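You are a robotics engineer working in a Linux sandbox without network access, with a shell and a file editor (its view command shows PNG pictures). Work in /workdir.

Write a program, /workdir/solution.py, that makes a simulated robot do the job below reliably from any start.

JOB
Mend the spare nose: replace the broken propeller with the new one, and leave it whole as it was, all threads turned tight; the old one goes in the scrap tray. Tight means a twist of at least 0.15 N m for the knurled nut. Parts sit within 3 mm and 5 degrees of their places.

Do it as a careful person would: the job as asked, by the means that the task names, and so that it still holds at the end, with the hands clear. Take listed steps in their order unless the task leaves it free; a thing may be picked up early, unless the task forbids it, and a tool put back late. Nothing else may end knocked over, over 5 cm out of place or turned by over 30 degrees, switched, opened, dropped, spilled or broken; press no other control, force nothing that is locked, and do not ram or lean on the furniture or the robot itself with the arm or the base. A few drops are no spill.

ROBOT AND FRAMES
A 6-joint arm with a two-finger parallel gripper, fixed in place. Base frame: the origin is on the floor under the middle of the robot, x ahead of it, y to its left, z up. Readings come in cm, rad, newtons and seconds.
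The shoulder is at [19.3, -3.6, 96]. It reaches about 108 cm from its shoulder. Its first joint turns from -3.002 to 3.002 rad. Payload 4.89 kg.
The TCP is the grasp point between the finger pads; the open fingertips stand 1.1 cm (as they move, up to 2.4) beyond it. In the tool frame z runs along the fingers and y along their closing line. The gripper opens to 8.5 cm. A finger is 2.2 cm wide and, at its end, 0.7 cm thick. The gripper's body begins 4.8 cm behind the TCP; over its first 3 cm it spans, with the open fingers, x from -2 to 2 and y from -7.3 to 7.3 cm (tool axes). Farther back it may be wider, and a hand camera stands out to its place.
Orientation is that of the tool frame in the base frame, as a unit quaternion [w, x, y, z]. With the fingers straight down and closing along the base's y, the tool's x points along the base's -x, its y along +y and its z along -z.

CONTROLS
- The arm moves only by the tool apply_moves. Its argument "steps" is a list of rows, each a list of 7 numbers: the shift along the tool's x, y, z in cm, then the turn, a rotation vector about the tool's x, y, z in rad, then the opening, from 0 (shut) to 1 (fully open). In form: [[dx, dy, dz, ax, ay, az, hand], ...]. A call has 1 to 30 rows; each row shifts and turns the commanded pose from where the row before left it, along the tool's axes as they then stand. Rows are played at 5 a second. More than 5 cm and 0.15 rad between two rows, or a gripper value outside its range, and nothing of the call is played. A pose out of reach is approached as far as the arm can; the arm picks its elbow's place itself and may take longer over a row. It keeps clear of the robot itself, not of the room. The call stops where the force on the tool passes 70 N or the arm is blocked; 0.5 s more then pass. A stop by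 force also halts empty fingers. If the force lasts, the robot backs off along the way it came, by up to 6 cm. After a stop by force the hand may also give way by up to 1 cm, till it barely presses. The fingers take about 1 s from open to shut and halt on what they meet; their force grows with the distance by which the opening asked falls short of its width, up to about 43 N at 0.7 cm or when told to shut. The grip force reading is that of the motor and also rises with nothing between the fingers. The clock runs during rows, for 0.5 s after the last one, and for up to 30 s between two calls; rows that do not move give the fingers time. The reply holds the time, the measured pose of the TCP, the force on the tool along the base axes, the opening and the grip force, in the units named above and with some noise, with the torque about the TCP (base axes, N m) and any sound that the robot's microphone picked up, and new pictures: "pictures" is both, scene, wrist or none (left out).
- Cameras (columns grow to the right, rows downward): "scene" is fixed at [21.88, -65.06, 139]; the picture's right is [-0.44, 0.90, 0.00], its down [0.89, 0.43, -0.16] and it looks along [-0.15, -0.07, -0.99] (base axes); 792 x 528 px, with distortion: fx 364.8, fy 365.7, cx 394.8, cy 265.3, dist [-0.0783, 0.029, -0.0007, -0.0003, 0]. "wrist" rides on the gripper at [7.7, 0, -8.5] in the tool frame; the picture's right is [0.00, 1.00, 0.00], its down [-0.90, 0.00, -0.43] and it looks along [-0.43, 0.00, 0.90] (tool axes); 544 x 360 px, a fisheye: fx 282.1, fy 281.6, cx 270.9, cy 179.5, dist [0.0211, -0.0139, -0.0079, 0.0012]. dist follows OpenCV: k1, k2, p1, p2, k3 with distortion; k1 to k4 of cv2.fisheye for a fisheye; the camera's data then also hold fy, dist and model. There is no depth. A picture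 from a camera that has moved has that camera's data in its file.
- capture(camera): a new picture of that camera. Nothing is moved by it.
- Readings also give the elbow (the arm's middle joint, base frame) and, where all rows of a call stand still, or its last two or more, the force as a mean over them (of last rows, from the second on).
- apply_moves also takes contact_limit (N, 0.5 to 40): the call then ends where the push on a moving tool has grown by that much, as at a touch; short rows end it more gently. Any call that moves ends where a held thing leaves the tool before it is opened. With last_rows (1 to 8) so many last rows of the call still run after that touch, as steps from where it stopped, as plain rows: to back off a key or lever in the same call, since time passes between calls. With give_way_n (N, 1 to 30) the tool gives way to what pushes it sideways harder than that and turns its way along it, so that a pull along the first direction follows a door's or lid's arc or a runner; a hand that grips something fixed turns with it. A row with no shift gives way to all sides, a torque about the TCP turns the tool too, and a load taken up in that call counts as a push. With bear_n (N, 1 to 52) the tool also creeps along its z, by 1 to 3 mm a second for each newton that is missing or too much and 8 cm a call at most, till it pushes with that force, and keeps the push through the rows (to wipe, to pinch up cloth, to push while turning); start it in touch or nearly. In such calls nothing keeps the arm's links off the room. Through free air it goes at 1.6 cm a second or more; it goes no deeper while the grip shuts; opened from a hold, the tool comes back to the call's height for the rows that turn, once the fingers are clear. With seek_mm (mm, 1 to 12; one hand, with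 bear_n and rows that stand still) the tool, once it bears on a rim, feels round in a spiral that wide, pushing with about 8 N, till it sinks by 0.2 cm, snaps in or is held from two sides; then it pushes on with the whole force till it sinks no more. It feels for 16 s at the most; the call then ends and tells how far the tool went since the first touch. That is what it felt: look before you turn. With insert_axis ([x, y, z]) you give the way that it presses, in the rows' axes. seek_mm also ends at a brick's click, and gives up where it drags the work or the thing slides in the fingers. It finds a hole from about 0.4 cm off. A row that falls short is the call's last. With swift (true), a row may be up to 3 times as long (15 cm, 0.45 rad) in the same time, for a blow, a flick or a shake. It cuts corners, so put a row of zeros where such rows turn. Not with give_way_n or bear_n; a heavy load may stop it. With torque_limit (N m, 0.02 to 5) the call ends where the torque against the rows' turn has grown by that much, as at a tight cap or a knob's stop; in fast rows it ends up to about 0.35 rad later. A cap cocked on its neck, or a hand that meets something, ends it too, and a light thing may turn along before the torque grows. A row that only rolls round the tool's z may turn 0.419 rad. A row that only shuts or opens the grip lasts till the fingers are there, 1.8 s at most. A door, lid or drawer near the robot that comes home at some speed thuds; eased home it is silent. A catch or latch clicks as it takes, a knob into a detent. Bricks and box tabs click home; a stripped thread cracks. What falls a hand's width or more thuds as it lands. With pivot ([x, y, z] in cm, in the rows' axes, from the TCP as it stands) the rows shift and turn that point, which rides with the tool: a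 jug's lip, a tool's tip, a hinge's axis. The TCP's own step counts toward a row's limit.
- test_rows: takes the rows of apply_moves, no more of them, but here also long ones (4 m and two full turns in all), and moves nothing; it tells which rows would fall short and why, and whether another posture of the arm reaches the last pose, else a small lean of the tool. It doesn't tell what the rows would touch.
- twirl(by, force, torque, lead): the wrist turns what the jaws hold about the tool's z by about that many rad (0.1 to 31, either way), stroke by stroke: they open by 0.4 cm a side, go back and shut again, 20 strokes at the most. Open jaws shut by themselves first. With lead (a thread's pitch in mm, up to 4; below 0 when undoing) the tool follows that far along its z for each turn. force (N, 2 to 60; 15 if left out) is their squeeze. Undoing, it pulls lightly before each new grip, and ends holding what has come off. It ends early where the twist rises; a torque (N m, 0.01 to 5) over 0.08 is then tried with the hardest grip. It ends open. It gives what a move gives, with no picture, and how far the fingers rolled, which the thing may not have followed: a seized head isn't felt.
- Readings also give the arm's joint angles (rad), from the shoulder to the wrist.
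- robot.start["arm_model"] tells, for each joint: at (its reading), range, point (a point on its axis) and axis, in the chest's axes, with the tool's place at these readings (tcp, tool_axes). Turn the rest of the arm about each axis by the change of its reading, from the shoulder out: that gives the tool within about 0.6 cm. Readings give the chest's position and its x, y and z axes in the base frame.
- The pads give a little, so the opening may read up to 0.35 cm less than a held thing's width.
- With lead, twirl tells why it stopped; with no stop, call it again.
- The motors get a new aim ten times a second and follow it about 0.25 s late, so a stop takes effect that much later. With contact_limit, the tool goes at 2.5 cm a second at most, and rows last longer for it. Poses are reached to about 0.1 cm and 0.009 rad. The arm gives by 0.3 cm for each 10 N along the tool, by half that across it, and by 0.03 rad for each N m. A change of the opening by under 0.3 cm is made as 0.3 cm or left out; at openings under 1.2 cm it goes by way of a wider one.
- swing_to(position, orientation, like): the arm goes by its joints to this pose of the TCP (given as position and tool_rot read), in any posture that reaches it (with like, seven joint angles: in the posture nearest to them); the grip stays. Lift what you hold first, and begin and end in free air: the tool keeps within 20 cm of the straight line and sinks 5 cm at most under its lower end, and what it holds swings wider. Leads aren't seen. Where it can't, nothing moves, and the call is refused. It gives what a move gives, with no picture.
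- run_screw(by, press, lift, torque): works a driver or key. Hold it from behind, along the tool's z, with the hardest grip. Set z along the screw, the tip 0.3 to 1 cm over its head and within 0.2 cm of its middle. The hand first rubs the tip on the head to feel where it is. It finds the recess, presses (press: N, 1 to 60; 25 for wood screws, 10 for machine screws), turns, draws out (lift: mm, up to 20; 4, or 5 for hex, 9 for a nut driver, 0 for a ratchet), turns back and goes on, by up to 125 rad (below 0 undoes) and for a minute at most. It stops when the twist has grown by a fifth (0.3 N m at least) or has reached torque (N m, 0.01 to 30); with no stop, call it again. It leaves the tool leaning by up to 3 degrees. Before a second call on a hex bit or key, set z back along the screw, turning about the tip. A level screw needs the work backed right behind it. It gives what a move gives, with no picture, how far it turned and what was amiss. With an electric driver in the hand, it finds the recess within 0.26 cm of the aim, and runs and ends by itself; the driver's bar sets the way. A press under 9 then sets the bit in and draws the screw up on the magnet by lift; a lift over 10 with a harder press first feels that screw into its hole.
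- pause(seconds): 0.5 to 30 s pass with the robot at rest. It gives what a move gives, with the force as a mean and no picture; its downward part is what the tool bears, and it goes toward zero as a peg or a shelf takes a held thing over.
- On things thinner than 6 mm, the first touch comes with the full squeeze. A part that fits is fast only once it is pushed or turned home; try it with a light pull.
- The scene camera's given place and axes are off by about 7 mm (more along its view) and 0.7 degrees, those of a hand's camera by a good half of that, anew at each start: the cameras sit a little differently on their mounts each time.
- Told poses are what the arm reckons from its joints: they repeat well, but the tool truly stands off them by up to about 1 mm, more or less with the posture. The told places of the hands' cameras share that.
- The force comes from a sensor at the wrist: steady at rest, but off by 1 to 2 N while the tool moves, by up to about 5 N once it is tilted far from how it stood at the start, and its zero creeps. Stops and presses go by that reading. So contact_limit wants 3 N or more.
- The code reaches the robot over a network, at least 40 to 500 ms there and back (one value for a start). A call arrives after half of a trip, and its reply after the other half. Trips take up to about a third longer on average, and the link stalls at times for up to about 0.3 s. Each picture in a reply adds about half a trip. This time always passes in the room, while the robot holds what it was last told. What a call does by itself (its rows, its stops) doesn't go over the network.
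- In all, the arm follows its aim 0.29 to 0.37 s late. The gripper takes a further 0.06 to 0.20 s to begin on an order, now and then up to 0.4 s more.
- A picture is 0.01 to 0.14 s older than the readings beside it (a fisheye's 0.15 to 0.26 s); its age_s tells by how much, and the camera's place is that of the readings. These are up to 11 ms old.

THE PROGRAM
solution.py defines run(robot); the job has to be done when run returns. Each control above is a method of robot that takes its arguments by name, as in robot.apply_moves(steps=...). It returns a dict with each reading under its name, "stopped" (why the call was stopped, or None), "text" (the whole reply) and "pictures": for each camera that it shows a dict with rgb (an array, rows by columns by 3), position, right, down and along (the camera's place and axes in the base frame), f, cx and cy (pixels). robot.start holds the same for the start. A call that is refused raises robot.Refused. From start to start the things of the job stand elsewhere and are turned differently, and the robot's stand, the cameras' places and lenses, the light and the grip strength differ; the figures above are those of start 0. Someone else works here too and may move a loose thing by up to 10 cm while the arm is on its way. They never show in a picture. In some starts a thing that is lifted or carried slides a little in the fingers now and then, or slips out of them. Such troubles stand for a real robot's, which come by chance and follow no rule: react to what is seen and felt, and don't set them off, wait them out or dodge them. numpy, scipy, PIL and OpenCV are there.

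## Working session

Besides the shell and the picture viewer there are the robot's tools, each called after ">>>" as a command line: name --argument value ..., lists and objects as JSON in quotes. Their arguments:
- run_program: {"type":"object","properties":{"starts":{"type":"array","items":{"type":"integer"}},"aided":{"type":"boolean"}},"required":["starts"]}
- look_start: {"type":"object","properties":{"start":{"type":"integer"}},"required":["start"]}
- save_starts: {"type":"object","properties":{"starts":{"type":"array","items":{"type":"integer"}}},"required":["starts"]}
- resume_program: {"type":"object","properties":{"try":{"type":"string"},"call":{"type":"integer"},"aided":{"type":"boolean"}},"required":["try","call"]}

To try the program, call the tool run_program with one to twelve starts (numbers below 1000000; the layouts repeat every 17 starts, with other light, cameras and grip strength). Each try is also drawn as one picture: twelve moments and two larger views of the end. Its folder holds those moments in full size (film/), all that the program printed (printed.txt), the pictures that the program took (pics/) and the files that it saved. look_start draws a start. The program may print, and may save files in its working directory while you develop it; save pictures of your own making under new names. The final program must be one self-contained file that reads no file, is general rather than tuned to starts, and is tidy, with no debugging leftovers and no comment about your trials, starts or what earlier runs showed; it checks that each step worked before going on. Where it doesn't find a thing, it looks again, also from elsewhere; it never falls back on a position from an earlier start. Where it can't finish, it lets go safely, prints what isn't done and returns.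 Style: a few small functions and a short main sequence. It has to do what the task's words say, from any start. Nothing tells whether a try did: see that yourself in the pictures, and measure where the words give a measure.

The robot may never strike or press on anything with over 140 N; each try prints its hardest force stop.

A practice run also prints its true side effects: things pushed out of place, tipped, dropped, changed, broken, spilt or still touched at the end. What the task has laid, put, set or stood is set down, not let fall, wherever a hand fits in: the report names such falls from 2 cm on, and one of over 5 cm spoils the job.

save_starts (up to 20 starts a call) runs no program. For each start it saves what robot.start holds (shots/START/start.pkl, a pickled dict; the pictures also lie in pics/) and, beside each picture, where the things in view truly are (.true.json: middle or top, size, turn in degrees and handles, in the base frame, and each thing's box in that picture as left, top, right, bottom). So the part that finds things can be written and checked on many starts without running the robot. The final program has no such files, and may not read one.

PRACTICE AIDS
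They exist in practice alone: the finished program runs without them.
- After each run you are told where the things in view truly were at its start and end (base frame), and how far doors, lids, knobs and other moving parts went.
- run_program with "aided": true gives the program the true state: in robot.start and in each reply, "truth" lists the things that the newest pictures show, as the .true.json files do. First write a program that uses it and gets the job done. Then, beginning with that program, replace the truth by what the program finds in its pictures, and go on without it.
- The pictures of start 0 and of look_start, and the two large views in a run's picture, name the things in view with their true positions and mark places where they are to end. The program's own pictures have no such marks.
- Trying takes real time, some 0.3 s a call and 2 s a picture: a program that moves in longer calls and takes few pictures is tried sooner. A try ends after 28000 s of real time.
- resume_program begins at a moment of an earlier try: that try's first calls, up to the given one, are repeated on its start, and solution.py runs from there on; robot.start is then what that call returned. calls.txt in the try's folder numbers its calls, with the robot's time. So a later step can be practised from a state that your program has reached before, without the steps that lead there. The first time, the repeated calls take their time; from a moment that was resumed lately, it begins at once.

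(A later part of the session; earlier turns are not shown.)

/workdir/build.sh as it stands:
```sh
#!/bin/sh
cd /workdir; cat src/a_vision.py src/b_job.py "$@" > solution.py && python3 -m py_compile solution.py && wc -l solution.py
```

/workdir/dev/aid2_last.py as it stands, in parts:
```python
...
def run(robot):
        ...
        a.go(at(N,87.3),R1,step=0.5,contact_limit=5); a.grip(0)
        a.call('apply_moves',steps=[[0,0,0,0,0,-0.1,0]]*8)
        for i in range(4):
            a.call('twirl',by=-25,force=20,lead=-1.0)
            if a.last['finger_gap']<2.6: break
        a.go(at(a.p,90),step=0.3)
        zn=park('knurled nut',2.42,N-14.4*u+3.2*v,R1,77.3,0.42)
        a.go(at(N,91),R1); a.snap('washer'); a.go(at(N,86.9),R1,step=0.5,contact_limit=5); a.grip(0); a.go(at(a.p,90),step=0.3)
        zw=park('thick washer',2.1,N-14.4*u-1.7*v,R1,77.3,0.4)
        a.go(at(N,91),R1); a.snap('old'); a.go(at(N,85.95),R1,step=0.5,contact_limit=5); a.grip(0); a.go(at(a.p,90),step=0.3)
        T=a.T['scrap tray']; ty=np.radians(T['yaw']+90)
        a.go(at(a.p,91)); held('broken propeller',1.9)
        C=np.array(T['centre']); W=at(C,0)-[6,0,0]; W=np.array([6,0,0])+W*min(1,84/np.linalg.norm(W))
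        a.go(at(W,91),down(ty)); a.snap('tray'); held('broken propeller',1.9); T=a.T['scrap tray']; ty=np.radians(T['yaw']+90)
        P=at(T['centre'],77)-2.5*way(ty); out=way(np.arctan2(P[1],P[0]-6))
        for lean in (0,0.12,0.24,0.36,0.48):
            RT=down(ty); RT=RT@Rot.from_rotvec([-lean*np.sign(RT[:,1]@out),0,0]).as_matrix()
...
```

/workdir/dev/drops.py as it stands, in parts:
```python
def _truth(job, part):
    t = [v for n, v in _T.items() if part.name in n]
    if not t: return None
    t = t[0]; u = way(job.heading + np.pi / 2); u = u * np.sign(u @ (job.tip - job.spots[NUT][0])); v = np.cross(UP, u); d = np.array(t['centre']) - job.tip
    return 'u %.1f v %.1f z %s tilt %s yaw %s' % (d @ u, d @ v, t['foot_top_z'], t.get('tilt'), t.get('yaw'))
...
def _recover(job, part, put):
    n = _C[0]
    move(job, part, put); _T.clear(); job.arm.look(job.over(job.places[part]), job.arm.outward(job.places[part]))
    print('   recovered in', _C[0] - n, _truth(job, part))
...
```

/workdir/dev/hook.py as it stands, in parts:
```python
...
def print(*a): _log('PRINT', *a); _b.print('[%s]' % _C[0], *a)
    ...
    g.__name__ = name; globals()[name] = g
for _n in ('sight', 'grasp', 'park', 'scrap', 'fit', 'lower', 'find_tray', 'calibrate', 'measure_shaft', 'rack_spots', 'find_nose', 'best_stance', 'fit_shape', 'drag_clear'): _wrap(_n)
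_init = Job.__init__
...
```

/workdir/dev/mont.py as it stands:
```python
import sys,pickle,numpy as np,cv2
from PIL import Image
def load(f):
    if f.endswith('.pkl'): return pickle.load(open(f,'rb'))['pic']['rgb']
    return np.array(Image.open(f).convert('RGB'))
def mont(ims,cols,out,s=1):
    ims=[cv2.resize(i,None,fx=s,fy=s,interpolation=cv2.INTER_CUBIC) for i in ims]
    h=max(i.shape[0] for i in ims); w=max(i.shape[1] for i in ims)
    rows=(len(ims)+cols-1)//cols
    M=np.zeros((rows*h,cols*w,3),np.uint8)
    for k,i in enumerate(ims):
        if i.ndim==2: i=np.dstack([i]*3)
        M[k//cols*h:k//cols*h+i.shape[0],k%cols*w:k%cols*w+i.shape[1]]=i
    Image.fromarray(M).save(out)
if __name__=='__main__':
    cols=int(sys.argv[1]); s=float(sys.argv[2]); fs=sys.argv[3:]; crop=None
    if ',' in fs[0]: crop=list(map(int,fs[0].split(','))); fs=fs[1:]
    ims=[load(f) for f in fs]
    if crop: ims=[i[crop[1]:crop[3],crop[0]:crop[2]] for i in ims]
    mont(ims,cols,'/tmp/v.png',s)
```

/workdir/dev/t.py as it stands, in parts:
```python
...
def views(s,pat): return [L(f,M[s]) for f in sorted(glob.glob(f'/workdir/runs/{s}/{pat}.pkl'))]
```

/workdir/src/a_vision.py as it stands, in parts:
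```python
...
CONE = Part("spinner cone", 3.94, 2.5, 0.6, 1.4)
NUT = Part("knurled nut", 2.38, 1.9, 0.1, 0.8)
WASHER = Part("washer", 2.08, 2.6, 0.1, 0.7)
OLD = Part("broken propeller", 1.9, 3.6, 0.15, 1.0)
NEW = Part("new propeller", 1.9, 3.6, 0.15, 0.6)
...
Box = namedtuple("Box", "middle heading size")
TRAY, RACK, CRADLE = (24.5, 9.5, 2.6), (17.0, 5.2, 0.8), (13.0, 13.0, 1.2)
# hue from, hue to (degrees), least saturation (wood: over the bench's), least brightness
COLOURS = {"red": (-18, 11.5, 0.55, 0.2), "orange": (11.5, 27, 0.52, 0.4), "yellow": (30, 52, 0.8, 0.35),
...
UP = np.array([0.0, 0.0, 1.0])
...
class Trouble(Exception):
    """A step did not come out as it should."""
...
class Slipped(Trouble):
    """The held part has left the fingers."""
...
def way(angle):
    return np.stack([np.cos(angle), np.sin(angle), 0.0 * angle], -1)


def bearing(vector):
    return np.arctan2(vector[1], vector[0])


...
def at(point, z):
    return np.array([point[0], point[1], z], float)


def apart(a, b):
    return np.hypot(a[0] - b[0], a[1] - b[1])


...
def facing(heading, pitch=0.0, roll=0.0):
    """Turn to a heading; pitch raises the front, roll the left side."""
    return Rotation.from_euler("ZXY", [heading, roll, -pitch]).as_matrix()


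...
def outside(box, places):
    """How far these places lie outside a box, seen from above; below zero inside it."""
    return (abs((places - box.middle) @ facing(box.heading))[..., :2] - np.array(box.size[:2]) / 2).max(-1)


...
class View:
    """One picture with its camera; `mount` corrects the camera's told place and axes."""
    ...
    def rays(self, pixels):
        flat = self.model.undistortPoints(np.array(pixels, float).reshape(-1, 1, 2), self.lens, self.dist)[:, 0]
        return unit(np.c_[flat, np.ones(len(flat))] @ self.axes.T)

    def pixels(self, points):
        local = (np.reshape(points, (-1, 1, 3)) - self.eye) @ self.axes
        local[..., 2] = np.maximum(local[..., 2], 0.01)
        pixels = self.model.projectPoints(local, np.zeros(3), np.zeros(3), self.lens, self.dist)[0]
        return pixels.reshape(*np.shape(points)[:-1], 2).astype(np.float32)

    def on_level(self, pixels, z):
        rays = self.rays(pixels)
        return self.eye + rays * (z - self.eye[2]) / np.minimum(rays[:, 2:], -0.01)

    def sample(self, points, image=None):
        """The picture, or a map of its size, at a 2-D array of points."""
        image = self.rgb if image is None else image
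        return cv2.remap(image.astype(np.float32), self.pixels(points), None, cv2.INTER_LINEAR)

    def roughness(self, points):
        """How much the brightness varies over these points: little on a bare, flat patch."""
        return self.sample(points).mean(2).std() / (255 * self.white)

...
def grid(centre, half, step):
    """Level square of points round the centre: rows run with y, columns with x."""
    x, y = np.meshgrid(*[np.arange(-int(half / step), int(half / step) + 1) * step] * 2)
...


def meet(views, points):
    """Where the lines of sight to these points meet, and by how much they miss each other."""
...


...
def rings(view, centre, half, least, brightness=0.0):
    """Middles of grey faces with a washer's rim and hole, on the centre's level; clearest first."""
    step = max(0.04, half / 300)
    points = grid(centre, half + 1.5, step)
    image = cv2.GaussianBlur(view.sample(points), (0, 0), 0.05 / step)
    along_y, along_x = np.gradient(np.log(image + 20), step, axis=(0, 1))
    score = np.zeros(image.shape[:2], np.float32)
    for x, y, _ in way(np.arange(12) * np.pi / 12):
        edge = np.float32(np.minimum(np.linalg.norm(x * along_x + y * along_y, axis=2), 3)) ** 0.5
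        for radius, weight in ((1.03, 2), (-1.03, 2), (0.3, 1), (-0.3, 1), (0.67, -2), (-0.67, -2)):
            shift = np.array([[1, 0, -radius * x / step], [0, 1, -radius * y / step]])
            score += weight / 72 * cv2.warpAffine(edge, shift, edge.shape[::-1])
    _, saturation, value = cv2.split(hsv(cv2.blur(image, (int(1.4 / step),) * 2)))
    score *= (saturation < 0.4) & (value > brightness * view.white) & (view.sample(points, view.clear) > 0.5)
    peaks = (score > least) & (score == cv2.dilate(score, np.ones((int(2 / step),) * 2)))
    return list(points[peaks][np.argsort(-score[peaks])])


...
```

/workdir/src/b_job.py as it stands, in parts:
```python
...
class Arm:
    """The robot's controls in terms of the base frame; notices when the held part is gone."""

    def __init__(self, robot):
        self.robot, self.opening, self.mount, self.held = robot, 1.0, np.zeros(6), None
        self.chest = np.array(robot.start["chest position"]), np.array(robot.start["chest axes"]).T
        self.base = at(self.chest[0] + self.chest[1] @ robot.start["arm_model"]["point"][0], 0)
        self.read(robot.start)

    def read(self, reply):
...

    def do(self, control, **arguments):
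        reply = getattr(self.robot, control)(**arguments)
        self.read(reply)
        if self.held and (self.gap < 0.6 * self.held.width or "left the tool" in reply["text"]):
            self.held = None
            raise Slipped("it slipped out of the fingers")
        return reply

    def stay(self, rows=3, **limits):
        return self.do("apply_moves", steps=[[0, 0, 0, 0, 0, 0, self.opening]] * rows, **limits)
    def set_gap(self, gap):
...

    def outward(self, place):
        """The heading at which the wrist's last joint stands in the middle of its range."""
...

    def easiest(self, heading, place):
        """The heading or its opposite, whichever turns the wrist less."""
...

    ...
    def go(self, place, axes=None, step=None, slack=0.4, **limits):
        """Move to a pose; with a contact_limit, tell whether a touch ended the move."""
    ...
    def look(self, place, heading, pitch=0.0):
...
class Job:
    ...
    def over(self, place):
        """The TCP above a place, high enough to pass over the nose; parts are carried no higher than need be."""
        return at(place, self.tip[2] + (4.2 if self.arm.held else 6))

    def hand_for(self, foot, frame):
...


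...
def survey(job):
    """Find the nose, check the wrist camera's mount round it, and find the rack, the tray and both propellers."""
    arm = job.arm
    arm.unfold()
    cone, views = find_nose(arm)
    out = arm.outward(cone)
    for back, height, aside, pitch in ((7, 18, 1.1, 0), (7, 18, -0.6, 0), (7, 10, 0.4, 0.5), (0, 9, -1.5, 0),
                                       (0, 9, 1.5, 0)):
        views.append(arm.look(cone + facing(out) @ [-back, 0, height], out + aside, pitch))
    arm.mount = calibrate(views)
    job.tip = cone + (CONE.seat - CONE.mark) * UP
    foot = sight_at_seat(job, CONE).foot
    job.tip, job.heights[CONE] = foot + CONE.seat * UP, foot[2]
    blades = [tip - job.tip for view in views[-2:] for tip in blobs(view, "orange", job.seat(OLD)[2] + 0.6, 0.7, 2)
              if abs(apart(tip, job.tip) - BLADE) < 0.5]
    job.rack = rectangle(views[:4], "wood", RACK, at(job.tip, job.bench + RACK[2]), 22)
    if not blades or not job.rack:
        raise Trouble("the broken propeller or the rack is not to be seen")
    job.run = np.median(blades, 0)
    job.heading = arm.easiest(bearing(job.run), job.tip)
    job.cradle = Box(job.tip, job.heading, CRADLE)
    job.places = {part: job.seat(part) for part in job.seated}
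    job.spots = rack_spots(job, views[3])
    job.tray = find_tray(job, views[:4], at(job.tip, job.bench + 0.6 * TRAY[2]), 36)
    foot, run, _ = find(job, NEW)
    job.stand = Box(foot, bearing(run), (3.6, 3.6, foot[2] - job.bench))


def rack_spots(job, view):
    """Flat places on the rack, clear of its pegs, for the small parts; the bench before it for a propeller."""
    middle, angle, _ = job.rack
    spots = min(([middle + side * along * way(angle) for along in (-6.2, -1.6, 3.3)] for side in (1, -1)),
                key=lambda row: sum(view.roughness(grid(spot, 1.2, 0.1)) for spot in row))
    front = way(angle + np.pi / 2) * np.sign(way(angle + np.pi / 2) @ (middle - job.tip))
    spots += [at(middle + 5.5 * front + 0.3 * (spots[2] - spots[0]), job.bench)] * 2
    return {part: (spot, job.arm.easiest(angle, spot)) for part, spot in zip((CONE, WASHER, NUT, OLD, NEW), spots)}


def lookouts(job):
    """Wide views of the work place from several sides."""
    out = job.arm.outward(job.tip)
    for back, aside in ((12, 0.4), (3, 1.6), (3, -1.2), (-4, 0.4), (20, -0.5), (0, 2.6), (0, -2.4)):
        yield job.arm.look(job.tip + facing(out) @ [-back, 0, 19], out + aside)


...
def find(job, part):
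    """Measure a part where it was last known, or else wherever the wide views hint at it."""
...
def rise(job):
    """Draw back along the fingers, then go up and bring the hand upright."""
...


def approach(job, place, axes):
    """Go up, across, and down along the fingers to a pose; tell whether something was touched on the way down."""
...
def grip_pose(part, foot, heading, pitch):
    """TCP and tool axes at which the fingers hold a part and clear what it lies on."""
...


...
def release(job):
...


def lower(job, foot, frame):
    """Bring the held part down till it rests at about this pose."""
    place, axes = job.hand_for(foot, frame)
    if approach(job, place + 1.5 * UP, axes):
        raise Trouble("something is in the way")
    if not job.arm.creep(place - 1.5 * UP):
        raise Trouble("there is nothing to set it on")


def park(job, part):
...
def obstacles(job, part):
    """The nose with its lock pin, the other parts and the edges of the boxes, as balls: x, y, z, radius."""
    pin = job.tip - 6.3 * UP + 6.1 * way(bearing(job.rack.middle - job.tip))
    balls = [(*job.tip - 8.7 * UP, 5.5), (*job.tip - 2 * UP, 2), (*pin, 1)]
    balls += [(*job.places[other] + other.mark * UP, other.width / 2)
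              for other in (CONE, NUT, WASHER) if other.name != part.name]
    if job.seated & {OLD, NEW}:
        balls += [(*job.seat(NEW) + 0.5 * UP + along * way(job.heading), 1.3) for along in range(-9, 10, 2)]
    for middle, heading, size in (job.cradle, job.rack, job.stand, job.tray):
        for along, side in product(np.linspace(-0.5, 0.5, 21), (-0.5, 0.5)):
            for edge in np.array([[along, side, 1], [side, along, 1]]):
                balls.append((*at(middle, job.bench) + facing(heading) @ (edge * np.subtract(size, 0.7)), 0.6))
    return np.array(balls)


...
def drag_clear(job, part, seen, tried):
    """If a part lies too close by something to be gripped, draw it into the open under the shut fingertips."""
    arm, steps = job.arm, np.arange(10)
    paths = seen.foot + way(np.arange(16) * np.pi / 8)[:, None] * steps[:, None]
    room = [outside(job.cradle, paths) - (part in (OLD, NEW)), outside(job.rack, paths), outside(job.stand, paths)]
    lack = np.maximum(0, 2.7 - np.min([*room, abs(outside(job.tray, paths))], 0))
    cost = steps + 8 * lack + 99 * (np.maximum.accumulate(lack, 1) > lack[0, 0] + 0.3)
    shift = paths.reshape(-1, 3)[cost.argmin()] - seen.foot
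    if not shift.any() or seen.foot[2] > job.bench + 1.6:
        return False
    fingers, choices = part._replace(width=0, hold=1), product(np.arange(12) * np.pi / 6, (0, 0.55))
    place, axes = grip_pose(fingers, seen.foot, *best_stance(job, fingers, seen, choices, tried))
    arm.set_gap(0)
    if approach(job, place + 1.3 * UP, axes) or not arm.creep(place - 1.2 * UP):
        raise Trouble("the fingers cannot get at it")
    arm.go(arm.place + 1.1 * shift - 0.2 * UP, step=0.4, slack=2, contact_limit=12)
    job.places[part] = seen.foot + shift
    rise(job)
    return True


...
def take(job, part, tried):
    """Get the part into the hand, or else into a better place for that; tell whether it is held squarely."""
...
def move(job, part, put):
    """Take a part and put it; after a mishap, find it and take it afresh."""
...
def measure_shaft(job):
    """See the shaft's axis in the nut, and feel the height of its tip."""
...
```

```bash
cd /workdir/runs/045_start149; awk '/#232 /{f=1} /#252 /{f=0} f' log.txt | cut -c1-260; echo; cd ../045_start261; awk '/#112 /{f=1} /#165 /{f=0} f' log.txt | cut -c1-200
```

```text
  #232 apply 860.1 [2.27, -68.9, 92.96] [0.4, -0.9, -0.5] 0.0 8.52 q7 1.5 
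  pic 31
 -> sight [  2.14 -68.85  74.66] [0. 0. 0.]
    truth [2.2, -69.0, 77.1] [74.8, 79.3] -135.0 0
FIT_SHAPE ['red' '1.85' '4.25' '3' '2.08' '1.0' '1.1'] [  2.14 -68.85  76.06] 
 -> fit_shape (array([  2.12, -68.85,  74.62]), np.float64(0.0), 0)
GRASP spinner cone [  2.14 -68.85  74.66] [-2.36  0.  ] 0.0 {'feel': False}
  #234 apply 862.7 [2.27, -68.9, 92.96] [0.1, -0.7, -0.4] 0.0 5.44 q7 1.5 
  #235 apply 865.4 [2.11, -68.8, 92.93] [0.2, -0.3, -0.3] 0.0 5.44 q7 0.5 
  #236 apply 869.8 [2.1, -68.82, 84.88] [0.0, -0.6, 0.0] -0.01 5.44 q7 0.5 {'contact_limit': 10}
  #237 apply 873.4 [2.1, -68.86, 79.03] [0.0, -0.8, 0.2] 0.0 5.44 q7 0.5 {'contact_limit': 5}
  #238 apply 876.8 [2.08, -68.85, 77.5] [0.1, -0.6, 0.0] -0.02 5.44 q7 0.5 {'contact_limit': 4}
  #239 apply 878.8 [2.08, -68.87, 77.51] [0.0, -0.9, 0.5] -0.01 4.0 q7 0.5 
FIT spinner cone {'proud': 0.15}
  #240 apply 881.8 [2.12, -68.84, 81.5] [0.1, -0.8, -0.7] -0.02 3.6 q7 0.5 
  #241 apply 884.0 [2.13, -68.84, 91.12] [0.0, -0.8, -0.5] -0.01 3.6 q7 0.5 
  #243 apply 887.3 [16.04, -74.89, 92.05] [-21.1, 5.0, 15.0] 0.0 3.24 q7 0.8 
  #244 apply 888.6 [16.31, -74.82, 92.22] [-26.2, 6.7, 25.7] -0.01 3.2 q7 0.8 
PRINT spinner cone: the arm did not get there
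PARK spinner cone 
LOWER [  2.23 -68.88  74.56] 
  #245 apply 890.3 [10.44, -72.41, 90.3] [0.1, -0.8, -0.5] 0.0 0.0 q7 0.6  heard: thud stopped in row 5: the held thing left the tool; the commanded pose is now the measured one
PRINT spinner cone: it slipped out of the fingers
  #246 apply 892.3 [10.42, -72.41, 90.3] [0.0, -0.3, -0.4] -0.02 1.2 q7 0.6  heard: thud, thud, thud
  #247 apply 895.3 [10.27, -72.4, 94.29] [-0.1, -0.3, -0.7] -0.02 1.2 q7 0.6 
  #249 apply 896.9 [10.26, -72.41, 92.94] [0.4, -0.4, 0.1] -0.03 1.2 q7 0.7 
SIGHT spinner cone [ 10.44 -72.41  73.99] 
  #251 apply 901.8 [10.41, -72.42, 92.94] [-0.2, -0.9, 0.0] -0.01 8.52 q7 -1.6 
  pic 32
  #254 apply 908.4 [10.43, -72.42, 92.96] [0.2, -0.4, -0.3] -0.02 8.52 q7 1.6 
  pic 33
    truth [-49.6, -26.7, 1.7] [-1.8, 5.3] 2.0 119
  #256 apply 913.0 [17.18, -62.84, 106.03] [0.4, -0.9, -0.3] -0.02 8.52 q7 -0.4 
  pic 34
  #259 apply 916.8 [16.89, -71.89, 105.94] [-0.3, -0.3, -0.2] -0.03 8.52 q7 -1.6 
  pic 35
  #262 apply 922.9 [16.9, -71.87, 105.92] [-0.2, -0.2, -0.2] -0.03 8.52 q7 1.2 
  pic 36
SIGHT spinner cone [ 23.66 -43.72  74.69] 
  #264 apply 929.0 [23.8, -43.68, 92.98] [0.2, -0.6, -0.2] -0.03 8.52 q7 -1.7 
  pic 37
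  #266 apply 935.2 [23.65, -43.81, 93.01] [0.1, -0.9, 0.3] -0.02 8.52 q7 1.4 
  pic 38
    truth [-49.6, -26.7, 1.7] [-1.8, 5.3] 2.0 119
  #269 apply 939.8 [16.61, -78.79, 106.1] [0.0, -0.2, -0.5] -0.03 8.52 q7 -0.4 
  pic 39
  #271 apply 942.8 [17.49, -54.89, 105.84] [0.0, -1.1, -0.2] -0.03 8.52 q7 0.5 
  pic 40
  #274 apply 949.5 [16.8, -74.9, 105.96] [-0.4, -0.4, -0.1] -0.03 8.52 q7 -2.6 
  pic 41
  #277 apply 957.3 [16.81, -74.91, 106.03] [-0.2, -0.5, -0.1] 0.0 8.52 q7 1.6 
  #278 apply 959.7 [16.79, -74.93, 106.01] [0.2, -0.6, -0.1] -0.03 8.52 q7 2.4 
  pic 42
PRINT Stopped: the spinner cone is nowhere to be seen. Not done: snap the cone on
  #280 apply 961.7 [16.79, -74.93, 106.02] [0.2, -0.7, -0.1] -0.03 8.52 q7 2.4 
  #281 apply 966.5 [17.26, -60.93, 106.8] [-0.4, -1.1, -0.5] -0.02 8.52 q7 -0.0 
  pic 43

  #112 apply 357.5 [20.5, -85.54, 88.36] [0.5, 0.7, 0.6] 0.01 3.48 q7 0.8 {'contact_limit': 5}
  #113 apply 360.5 [20.49, -85.55, 86.98] [0.7, 0.7, 0.4] 0.01 3.48 q7 0.8 {'contact_limit': 4}
  #114 apply 362.6 [20.47, -85.54, 86.99] [-0.1, 1.6, 1.1] 0.0 2.08 q7 0.8 
PARK washer 
LOWER [  9.17 -76.28  74.75] 
  #115 apply 365.4 [20.51, -85.48, 90.96] [0.3, 0.3, 0.0] 0.0 2.08 q7 0.8 
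  #117 apply 366.7 [20.53, -85.47, 91.22] [0.6, 0.7, -0.1] -0.01 2.08 q7 0.8 
  #119 apply 369.1 [9.23, -76.23, 91.16] [0.6, 0.6, 0.3] 0.0 0.0 q7 0.6  heard: thud stopped in row 9: the held thing left the tool; the commanded pose is now the measured one
PRINT washer: it slipped out of the fingers
  #120 apply 370.9 [9.2, -76.22, 91.16] [0.7, 0.6, 0.0] 0.0 1.2 q7 0.6 
  #121 apply 373.7 [9.18, -76.23, 95.15] [0.8, 0.9, 0.1] -0.01 1.2 q7 0.6 
  #123 apply 375.0 [9.24, -76.22, 93.01] [0.2, 0.9, 0.4] 0.02 1.2 q7 0.7 
SIGHT washer [  9.23 -76.23  74.02] 
  #125 apply 379.3 [9.25, -76.21, 93.03] [0.6, 0.5, 0.0] 0.01 8.52 q7 -1.6 
  pic 18
  #128 apply 385.5 [9.25, -76.2, 93.03] [0.8, 0.3, -0.2] 0.0 8.52 q7 1.6 
  pic 19
 -> sight [ 10.01 -77.26  74.79] [0. 0. 0.]
    truth [10.0, -77.4, 75.1] [74.8, 75.5] -135.0 0
BEST_STANCE washer 
 -> best_stance (np.float64(-0.5235987755982989), 0)
GRASP washer [ 10.01 -77.26  74.79] [-0.52  0.  ] 0.0 {'feel': np.True_}
  #131 apply 388.4 [9.24, -76.2, 93.03] [0.7, 0.4, 0.2] 0.01 3.55 q7 1.6 
  #133 apply 393.5 [10.0, -77.27, 93.06] [0.4, 1.2, 0.0] 0.0 3.55 q7 -1.2 
  #135 apply 398.0 [10.01, -77.27, 84.68] [0.5, 0.8, 0.6] 0.02 3.55 q7 -1.2 {'contact_limit': 10}
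  #136 apply 401.4 [10.02, -77.27, 78.81] [0.6, 1.1, 0.5] 0.01 3.55 q7 -1.2 {'contact_limit': 5}
  #137 apply 404.0 [10.04, -77.25, 77.93] [0.6, 0.4, 1.2] 0.0 3.55 q7 -1.2 {'contact_limit': 4}
  #138 apply 405.2 [10.03, -77.23, 78.13] [0.5, 0.7, 0.5] 0.01 3.55 q7 -1.2 
PRINT washer: something is in the way of the fingers
  #139 apply 406.9 [10.03, -77.23, 78.13] [1.0, 0.8, 0.3] 0.02 4.75 q7 -1.2 
  #140 apply 409.8 [10.03, -77.27, 82.21] [0.6, 0.7, -0.3] -0.01 4.75 q7 -1.2 
  #142 apply 411.5 [10.16, -77.26, 93.0] [0.5, 0.7, -0.1] 0.0 4.75 q7 -1.2 
SIGHT washer [ 10.01 -77.26  74.79] 
  #144 apply 413.2 [9.97, -77.24, 92.99] [1.1, 0.5, 0.2] 0.01 8.52 q7 -1.6 
  pic 20
  #147 apply 419.4 [9.99, -77.26, 93.03] [0.3, 0.8, 0.5] 0.0 8.52 q7 1.6 
  pic 21
 -> sight [ 10.03 -77.28  74.86] [0. 0. 0.]
    truth [10.0, -77.4, 75.1] [74.8, 75.5] -135.0 0
DRAG_CLEAR washer 
BEST_STANCE washer 
 -> best_stance (np.float64(4.1887902047863905), 0)
  #150 apply 422.9 [9.99, -77.27, 93.04] [0.6, 0.6, 0.4] 0.0 0.0 q7 1.6 
  #152 apply 425.7 [10.01, -77.28, 93.05] [0.8, 0.5, 0.4] 0.01 0.0 q7 0.4 
  #154 apply 429.8 [10.01, -77.28, 85.52] [0.6, 0.4, 0.8] 0.01 0.0 q7 0.4 {'contact_limit': 10}
  #155 apply 433.2 [10.0, -77.29, 79.64] [0.3, 0.4, 0.7] 0.02 0.0 q7 0.4 {'contact_limit': 5}
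  #156 apply 436.8 [10.01, -77.28, 77.91] [0.9, 0.3, 0.7] 0.02 0.0 q7 0.4 {'contact_limit': 4}
  #157 apply 439.9 [12.51, -79.83, 77.83] [-0.2, 4.2, 7.2] 0.15 0.0 q7 0.4 {'contact_limit': 12}
  #158 apply 442.8 [12.5, -79.84, 81.8] [0.8, 0.5, -0.1] 0.0 0.0 q7 0.4 
  #160 apply 444.4 [12.51, -79.86, 93.03] [0.7, 0.7, -0.1] 0.0 0.0 q7 0.4 
 -> drag_clear True
SIGHT washer [ 12.86 -80.1   74.86] 
  #162 apply 448.5 [12.88, -80.08, 92.97] [0.9, 0.5, 0.0] 0.0 8.52 q7 -1.6 
  pic 22
```

```bash
cd /workdir/runs/045_start261; python3 ../../dev/mont.py 4 2 175,40,375,220 018.pkl 019.pkl 022.pkl 023.pkl; grep -n "truth" log.txt | tail -3
```

```text
160:    truth [11.2, -78.6, 74.9] [74.0, 75.8] -135.0 36
170:    truth [11.2, -78.6, 74.9] [74.0, 75.8] -135.0 36
178:    truth [11.2, -78.6, 74.9] [74.0, 75.8] -135.0 36
```

View /tmp/v.png

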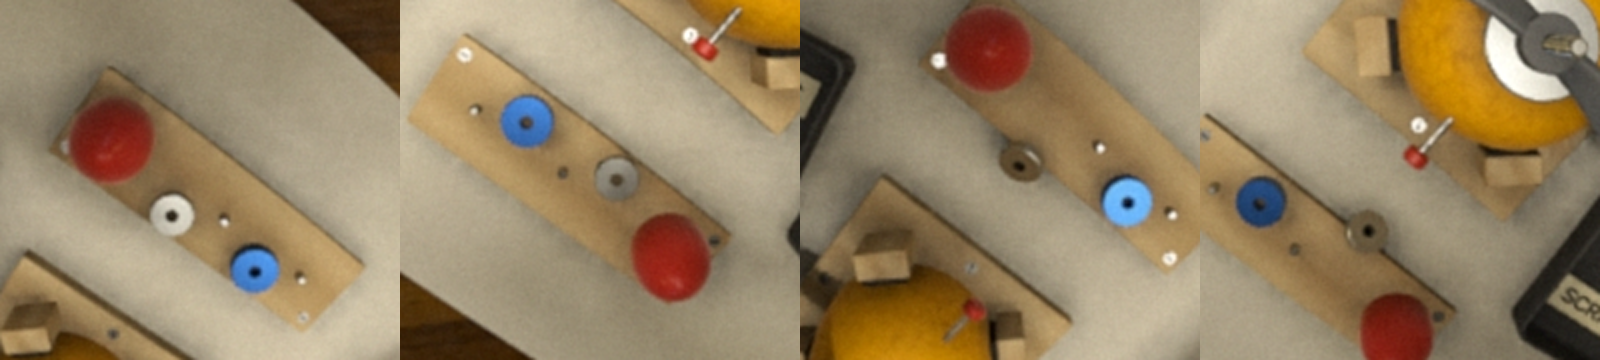

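```bash
cd /workdir; cat > /tmp/w.py <<'E'
import pickle,glob,sys,numpy as np
exec(open('/workdir/src/a_vision.py').read())
sys.path.insert(0,'/workdir/dev'); from mont import mont
np.set_printoptions(precision=2,suppress=True,linewidth=200)
def V(f):
    d=pickle.load(open(f,'rb')); return View(d['pic'],d.get('mount',np.zeros(6))),d['truth']
a,_=V('runs/045_start261/018.pkl'); b,_=V('runs/045_start261/019.pkl')
for pa,pb in (((224,219),(563-400,173)),((300,278),(475-400,110))):
    P=[v.eye+v.rays([175+p[0]/2,40+p[1]/2])[0] for v,p in ((a,pa),(b,pb))]
    p,m=meet([a,b],P); print(p,m,(p-np.array([10.2,-75.3,0]))@facing(np.pi/4))
cases={}
for f in sorted(glob.glob('runs/0[2-4]*_start*/[0-9]*.pkl')):
    d=pickle.load(open(f,'rb'))
    if 'mount' not in d: continue
    for t in d['truth'] or []:
        if 'washer' in t['name'] and 8<t.get('tilt',0)<172 and t['centre'][2]>70:
            cases.setdefault((f.split('/')[1],tuple(np.round(t['centre'],0))),[]).append((f,t))
ims=[];keep=[]
for k,l in cases.items():
    t=l[0][1]; print(k[0],t['centre'],t['tilt'],len(l))
    l2=[]
    for f,t in l:
        v,_=V(f); c=np.array(t['centre']); l2.append((np.linalg.norm(v.eye-c),f,v,c)); keep.append((f,t['centre'],t['tilt']))
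    l2.sort(key=lambda x:x[0])
    for _,f,v,c in (l2[:2]+l2[-1:]*3)[:3]:
        x,y=v.pixels(c); ims.append(cv2.getRectSubPix(v.rgb,(56,56),(float(x),float(y))))
pickle.dump(keep,open('/tmp/tilted.pkl','wb'))
mont(ims,9,'/tmp/v.png',3)
E
python3 /tmp/w.py; grep "rack_spots\|RACK" runs/045_start261/log.txt | head -2; grep -m3 "^LOWER" runs/045_start261/log.txt
```

```text
[ 10.54 -74.73  75.4 ] 0.03128085904085322 [ 0.65  0.16 75.4 ]
[ 14.21 -71.07  75.46] 0.012030430289886433 [ 5.82  0.15 75.46]
027_start104 [58.9, -49.2, 76.2] 90 22
027_start113 [18.8, -79.6, 76.3] 58 34
028_start104 [57.9, -43.6, 75.1] 124 13
028_start108 [11.8, -81.8, 75.0] 90 13
028_start113 [19.2, -78.9, 76.3] 90 11
029_start106 [53.4, -49.3, 74.9] 36 15
029_start106 [53.9, -49.3, 75.0] 90 34
029_start109 [49.5, -44.4, 75.0] 90 52
029_start112 [16.9, -66.0, 75.0] 90 13
030_start106 [54.2, -39.7, 75.0] 90 13
030_start112 [19.2, -62.3, 75.8] 90 13
045_start261 [11.2, -78.6, 74.9] 36 14
RACK_SPOTS 
LOWER [  5.92 -79.53  74.75] 
LOWER [ 12.63 -72.81  74.75] 
LOWER [  9.17 -76.28  74.75] 
```

View /tmp/v.png

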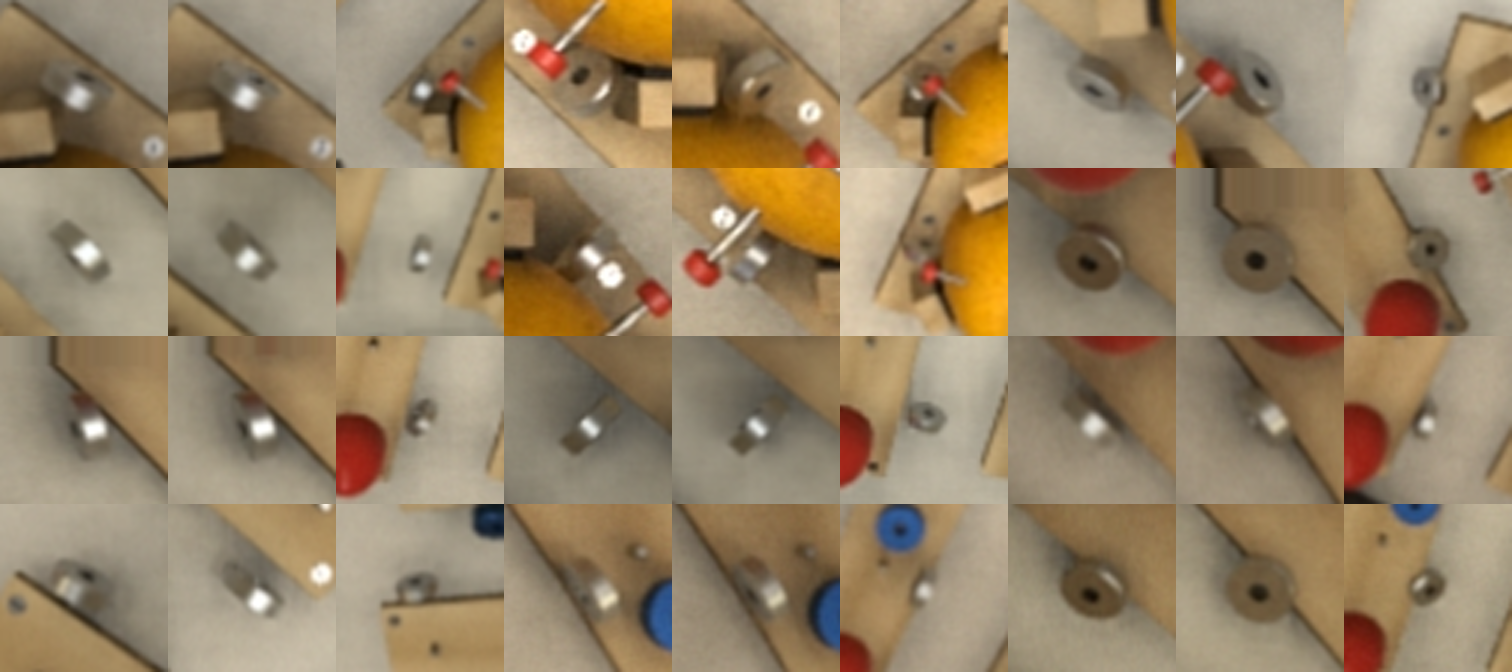

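```bash
cd /workdir; cat > /tmp/w2.py <<'E'
import pickle,glob,sys,numpy as np
src=open('/workdir/src/a_vision.py').read()
src=src.replace("    score *= (saturation","    DBG[:]=[score.copy(),saturation,value/view.white,points]\n    score *= (saturation")
DBG=[];exec(src)
np.set_printoptions(precision=2,suppress=True,linewidth=200)
out={}
for f,c,tilt in pickle.load(open('/tmp/tilted.pkl','rb')):
    if 80<tilt<100: continue
    d=pickle.load(open(f,'rb')); v=View(d['pic'],d['mount']); c=np.array(c)
    if apart(v.eye,c)>13 or v.eye[2]>104 or v.sample(c[None,None],v.clear)[0,0]<0.5: continue
    rings(v,c+0.3*UP,0.6,0)
    s,sat,val,p=DBG; s[apart(p.T,c).T>0.7]=0; k=s.argmax()
    out.setdefault((f.split('/')[1],tilt),[]).append('%.2f/%.2f/%.2f'%(s.flat[k],sat.flat[k],val.flat[k]))
for k,v in out.items(): print(k,*v[:9])
E
python3 /tmp/w2.py
```

```text
('027_start113', 58) 0.57/0.44/0.51 0.65/0.37/0.63 0.62/0.41/0.57 0.63/0.48/0.47 0.76/0.36/0.58 0.72/0.45/0.50 0.66/0.41/0.43 0.77/0.42/0.62 0.65/0.42/0.54
('028_start104', 124) 0.86/0.17/0.50 0.45/0.19/0.61 0.47/0.14/0.65 0.50/0.21/0.70
('029_start106', 36) 0.88/0.44/0.47 0.97/0.34/0.49 0.71/0.36/0.52 1.07/0.38/0.51 0.72/0.36/0.52 1.08/0.34/0.54 0.80/0.39/0.49 0.78/0.33/0.51 1.00/0.35/0.56
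('045_start261', 36) 0.76/0.45/0.51 0.99/0.41/0.50 1.03/0.44/0.52 0.83/0.39/0.54 1.00/0.42/0.52
```

```bash
cd /workdir; cat > /tmp/w3.py <<'E'
import pickle,glob,sys,numpy as np,multiprocessing as mp
src=open('/workdir/src/a_vision.py').read()
src=src.replace("    score *= (saturation < 0.4)","    DBG[:]=[score.copy(),saturation,value/view.white,points]\n    score *= (saturation < 0.55)")
DBG=[];exec(src); cv2.setNumThreads(1)
def one(f):
    d=pickle.load(open(f,'rb')); v=View(d['pic'],d['mount'])
    if v.eye[2]>104 or not d['truth']: return []
    c=v.on_level([270,130],75.4)[0]
    out=[]
    for p in rings(v,c,11,0.85,0.42):
        s,sat,val,P=DBG; k=np.linalg.norm(P-p,axis=2).argmin()
        near=min(((apart(v.on_level(v.pixels(np.array(t['centre'],float)),75.4)[0],p),t['name']) for t in d['truth'] if 'centre' in t),default=(9,''))
        out.append((near[1] if near[0]<2 else '?',round(float(s.flat[k]),2),round(float(sat.flat[k]),2),round(float(val.flat[k]),2),f,v.pixels(p).tolist()))
    return out
fs=sorted(glob.glob('runs/03[34]_*/[0-9]*.pkl')+glob.glob('runs/045_*/[0-9]*.pkl'))
R=sum(mp.Pool(8).map(one,fs),[])
import collections
print(len(fs),collections.Counter((r[0],'sat<.4' if r[2]<.4 else 'sat<.5' if r[2]<.5 else 'more', r[1]>=.88) for r in R))
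sys.path.insert(0,'/workdir/dev'); from mont import mont
ims=[cv2.getRectSubPix(pickle.load(open(r[4],'rb'))['pic']['rgb'],(56,56),tuple(r[5])) for r in R if r[0]!='thick washer' and r[1]>=.88 and r[2]<.5][:36]
print([r[:4] for r in R if r[0]!='thick washer' and r[1]>=.88 and r[2]<.5][:24])
if ims: mont(ims,12,'/tmp/v.png',2)
E
nproc; time python3 /tmp/w3.py
```

```text
2
1271 Counter({('new propeller', 'sat<.4', True): 156, ('?', 'sat<.4', True): 121, ('thick washer', 'sat<.4', True): 121, ('?', 'sat<.4', False): 53, ('broken propeller', 'sat<.4', True): 27, ('knurled nut', 'more', True): 11, ('thick washer', 'sat<.5', True): 3, ('?', 'sat<.5', False): 2, ('new propeller', 'sat<.4', False): 1, ('?', 'sat<.5', True): 1})
[('new propeller', 1.39, 0.09, 0.58), ('new propeller', 1.14, 0.07, 0.52), ('new propeller', 1.21, 0.08, 0.54), ('broken propeller', 1.27, 0.09, 0.47), ('?', 0.97, 0.28, 0.62), ('broken propeller', 1.3, 0.09, 0.43), ('?', 0.97, 0.29, 0.65), ('?', 0.88, 0.31, 0.42), ('new propeller', 1.28, 0.08, 0.54), ('new propeller', 1.16, 0.09, 0.49), ('?', 0.88, 0.28, 0.75), ('new propeller', 1.22, 0.03, 0.57), ('new propeller', 1.0, 0.05, 0.45), ('broken propeller', 1.28, 0.05, 0.42), ('?', 0.97, 0.25, 0.6), ('new propeller', 1.23, 0.03, 0.56), ('new propeller', 0.97, 0.04, 0.46), ('new propeller', 1.2, 0.03, 0.56), ('new propeller', 1.04, 0.05, 0.46), ('?', 0.96, 0.23, 0.58), ('?', 0.93, 0.23, 0.65), ('?', 0.91, 0.25, 0.67), ('new propeller', 1.2, 0.03, 0.56), ('new propeller', 1.06, 0.03, 0.52)]
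real	3m36.899s
user	5m53.421s
sys	0m40.600s
```

```bash
cd /workdir; python3 - <<'E'
def sub(p,old,new):
    s=open(p).read(); assert s.count(old)==1,(old,s.count(old)); open(p,'w').write(s.replace(old,new))
A,B='src/a_vision.py','src/b_job.py'
sub(A,"(saturation < 0.4)","(saturation < 0.5)")
sub(B,'''notices when the held part is gone."""''','''notices when the held part slides or is gone."""''')
sub(B,'''        reply = getattr(self.robot, control)(**arguments)
        self.read(reply)
''','''        gap, reply = self.gap, getattr(self.robot, control)(**arguments)
        self.read(reply)
''')
sub(B,'''            raise Slipped("it slipped out of the fingers")
''','''            raise Slipped("it slipped out of the fingers")
        if self.held and self.gap < gap - 0.15:
            raise Trouble("it slid in the fingers")
''')
sub(B,'''        """The TCP above a place, high enough to pass over the nose; parts are carried no higher than need be."""
        return at(place, self.tip[2] + (4.2 if self.arm.held else 6))''','''        """The TCP above a place, high enough to pass over the nose; flat parts are carried lower."""
        return at(place, self.tip[2] + (6 if self.arm.held in (None, CONE) else 4.2))''')
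sub(B,'''    """Bring the held part down till it rests at about this pose."""
    place, axes = job.hand_for(foot, frame)
    if approach(job, place + 1.5 * UP, axes):''','''    """Bring the held part down till it rests at about this pose; the cone may have slid far down the fingers."""
    place, axes = job.hand_for(foot, frame)
    if approach(job, place + (3.5 if job.arm.held is CONE else 1.5) * UP, axes):''')
sub(B,'''    """The nose with its lock pin, the other parts and the edges of the boxes, as balls: x, y, z, radius."""''',
'''    """The nose, its lock pin, the rack's pegs, the other parts and the boxes' edges, as balls: x, y, z, radius."""''')
sub(B,'''    balls += [(*job.places[other] + other.mark''','''    balls += [(*job.rack.middle + along * way(job.rack.heading) + 0.9 * UP, 0.7) for along in RACK_PEGS]
    balls += [(*job.places[other] + other.mark''')
sub(A,'''# hue from, hue to''','''RACK_PEGS, RACK_SPOTS = (0.75, 5.8), (-6.2, -1.6, 3.3)         # along the rack, from its middle
# hue from, hue to''')
s=open(B).read()
a=s.index("def rack_spots(job, view):"); b=s.index("def lookouts(job):")
s=s[:a]+'''def choose_spots(job, view):
    """Flat places on the rack, clear of its pegs, for the small parts; the bench before it for a propeller."""
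    def row(heading):
        return [middle + along * way(heading) for along in RACK_SPOTS]

    middle, angle, _ = job.rack
    angle = min((angle, angle + np.pi), key=lambda end: sum(view.roughness(grid(spot, 1.2, 0.1)) for spot in row(end)))
    before = at(middle + 5.5 * way(bearing(middle - job.tip)) + 2.8 * way(angle), job.bench)
    job.rack = Box(middle, angle, RACK)
    for part, spot in zip((CONE, WASHER, NUT, OLD, NEW), [*row(angle), before, before]):
        job.spots[part] = spot, job.arm.easiest(angle, spot)


'''+s[b:]
open(B,'w').write(s)
sub(B,"    job.spots = rack_spots(job, views[3])\n","    choose_spots(job, views[3])\n")
sub(B,'''    if not shift.any() or seen.foot[2] > job.bench + 1.6:
''','''    if not shift.any() or seen.foot[2] > job.bench + 1.6 or (outside(job.rack, seen.foot) < -0.5 and len(tried) < 3):
''')
sub(B,'''    arm.go(arm.place + 1.1 * shift - 0.2 * UP, step=0.4, slack=2, contact_limit=12)
''','''    arm.go(arm.place + 1.1 * shift, step=0.12, slack=3, bear_n=5)
''')
sub('dev/hook.py',"'calibrate', 'measure_shaft', 'rack_spots',","'calibrate', 'measure_shaft',")
E
cat dev/drops.py dev/plan_small.py; awk 'length>120{print FILENAME": "FNR}' src/*.py
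```

```text
def _truth(job, part):
    t = [v for n, v in _T.items() if part.name in n]
    if not t: return None
    t = t[0]; u = way(job.heading + np.pi / 2); u = u * np.sign(u @ (job.tip - job.spots[NUT][0])); v = np.cross(UP, u); d = np.array(t['centre']) - job.tip
    return 'u %.1f v %.1f z %s tilt %s yaw %s' % (d @ u, d @ v, t['foot_top_z'], t.get('tilt'), t.get('yaw'))
def _drop(job, part, a, b, rng):
    arm = job.arm
    while not take(job, part, []):
        if arm.held: park(job, part)
    rise(job)
    if rng.random() < 0.5: a, b = b, a
    axes = facing(job.heading) @ DOWN if part not in (NEW, OLD) else facing(job.heading + rng.uniform(0, 1) * wrap(job.tray.heading - job.heading, np.pi)) @ DOWN
    arm.go(arm.within_reach(job.over(a), axes), axes)
    rows = arm.rows(arm.within_reach(job.over(b), axes), axes, 2, 0.14); k = int(rng.integers(1, len(rows)))
    rows = rows[:k + 2]
    for r in rows[k - 1:]: r[6] = (part.width + 1.2) / 8.5
    arm.held = None; arm.opening = rows[-1][6]
    arm.do('apply_moves', steps=rows); arm.stay()
    job.places[part] = at(arm.place, job.bench)
    _T.clear(); arm.look(at(arm.place, 104), arm.outward(arm.place))
    print('DROPPED', part.name, _truth(job, part))
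def _recover(job, part, put):
    n = _C[0]
    move(job, part, put); _T.clear(); job.arm.look(job.over(job.places[part]), job.arm.outward(job.places[part]))
    print('   recovered in', _C[0] - n, _truth(job, part))
def _run(robot):
    rng = np.random.default_rng(int(robot.start['pictures']['scene']['rgb'].sum()))
    job = Job(robot); survey(job)
    try: PLAN(job, rng)
    except Trouble as t: print('FAILED', t)
    withdraw(job)

def PLAN(job, rng):
    move(job, CONE, park); measure_shaft(job); move(job, NUT, park); move(job, WASHER, park)
    alive = [NUT, WASHER]
    for k in range(4):
        part = alive[k % len(alive)]
        try: _drop(job, part, job.tip, job.spots[part][0], rng); _recover(job, part, park)
        except Slipped: job.places[part] = at(job.arm.place, job.bench); release(job)
        except Trouble as t:
            print('FAILED', t); alive.remove(part); release(job)
            if not alive: break
```

```bash
cd /workdir; cat > dev/plan_edge.py <<'E'

def _place(job, part, foot, heading):
    while not take(job, part, []):
        if job.arm.held: park(job, part)
    lower(job, foot, facing(heading)); job.places[part] = foot; release(job)
    _T.clear(); job.arm.look(at(job.arm.place, 104), job.arm.outward(job.arm.place))
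    print('PLACED', part.name, _truth(job, part))
def PLAN(job, rng):
    move(job, CONE, park); measure_shaft(job); move(job, NUT, park); move(job, WASHER, park)
    arm = job.arm; spot, heading = job.spots[CONE]
    seen = find(job, CONE); place, axes = grip_pose(CONE, seen.foot, heading, 0)
    arm.set_gap(5.4); approach(job, place + rng.uniform(1.4, 2.1) * UP, axes); arm.set_gap(0); arm.held = CONE; rise(job)
    job.grip = facing(heading).T @ (place - seen.foot), facing(heading).T @ axes
    print('HIGH GRIP', arm.gap); _recover(job, CONE, park)
    a = way(job.rack.heading); u = way(bearing(job.tip - job.rack.middle)); m = job.rack.middle
    cases = [(WASHER, m + rng.uniform(-2, -0.5) * a + 1.5 * u), (WASHER, m + rng.uniform(-2, 0) * a + 2.95 * u),
             (NUT, m + rng.uniform(3, 4) * a + 2.95 * u), (WASHER, at(job.tip - 7.9 * u + rng.choice([-3.5, 3.5]) * a, job.bench))]
    for part, foot in cases:
        try: _place(job, part, foot, job.heading + np.pi / 2 * 0 if False else arm.easiest(job.rack.heading + np.pi / 2, foot)); _recover(job, part, park)
        except Slipped: job.places[part] = at(job.arm.place, job.bench); release(job)
        except Trouble as t: print('FAILED', t); release(job)
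E
./build.sh dev/hook.py dev/drops.py dev/plan_edge.py
```

```text
1062 solution.py
```

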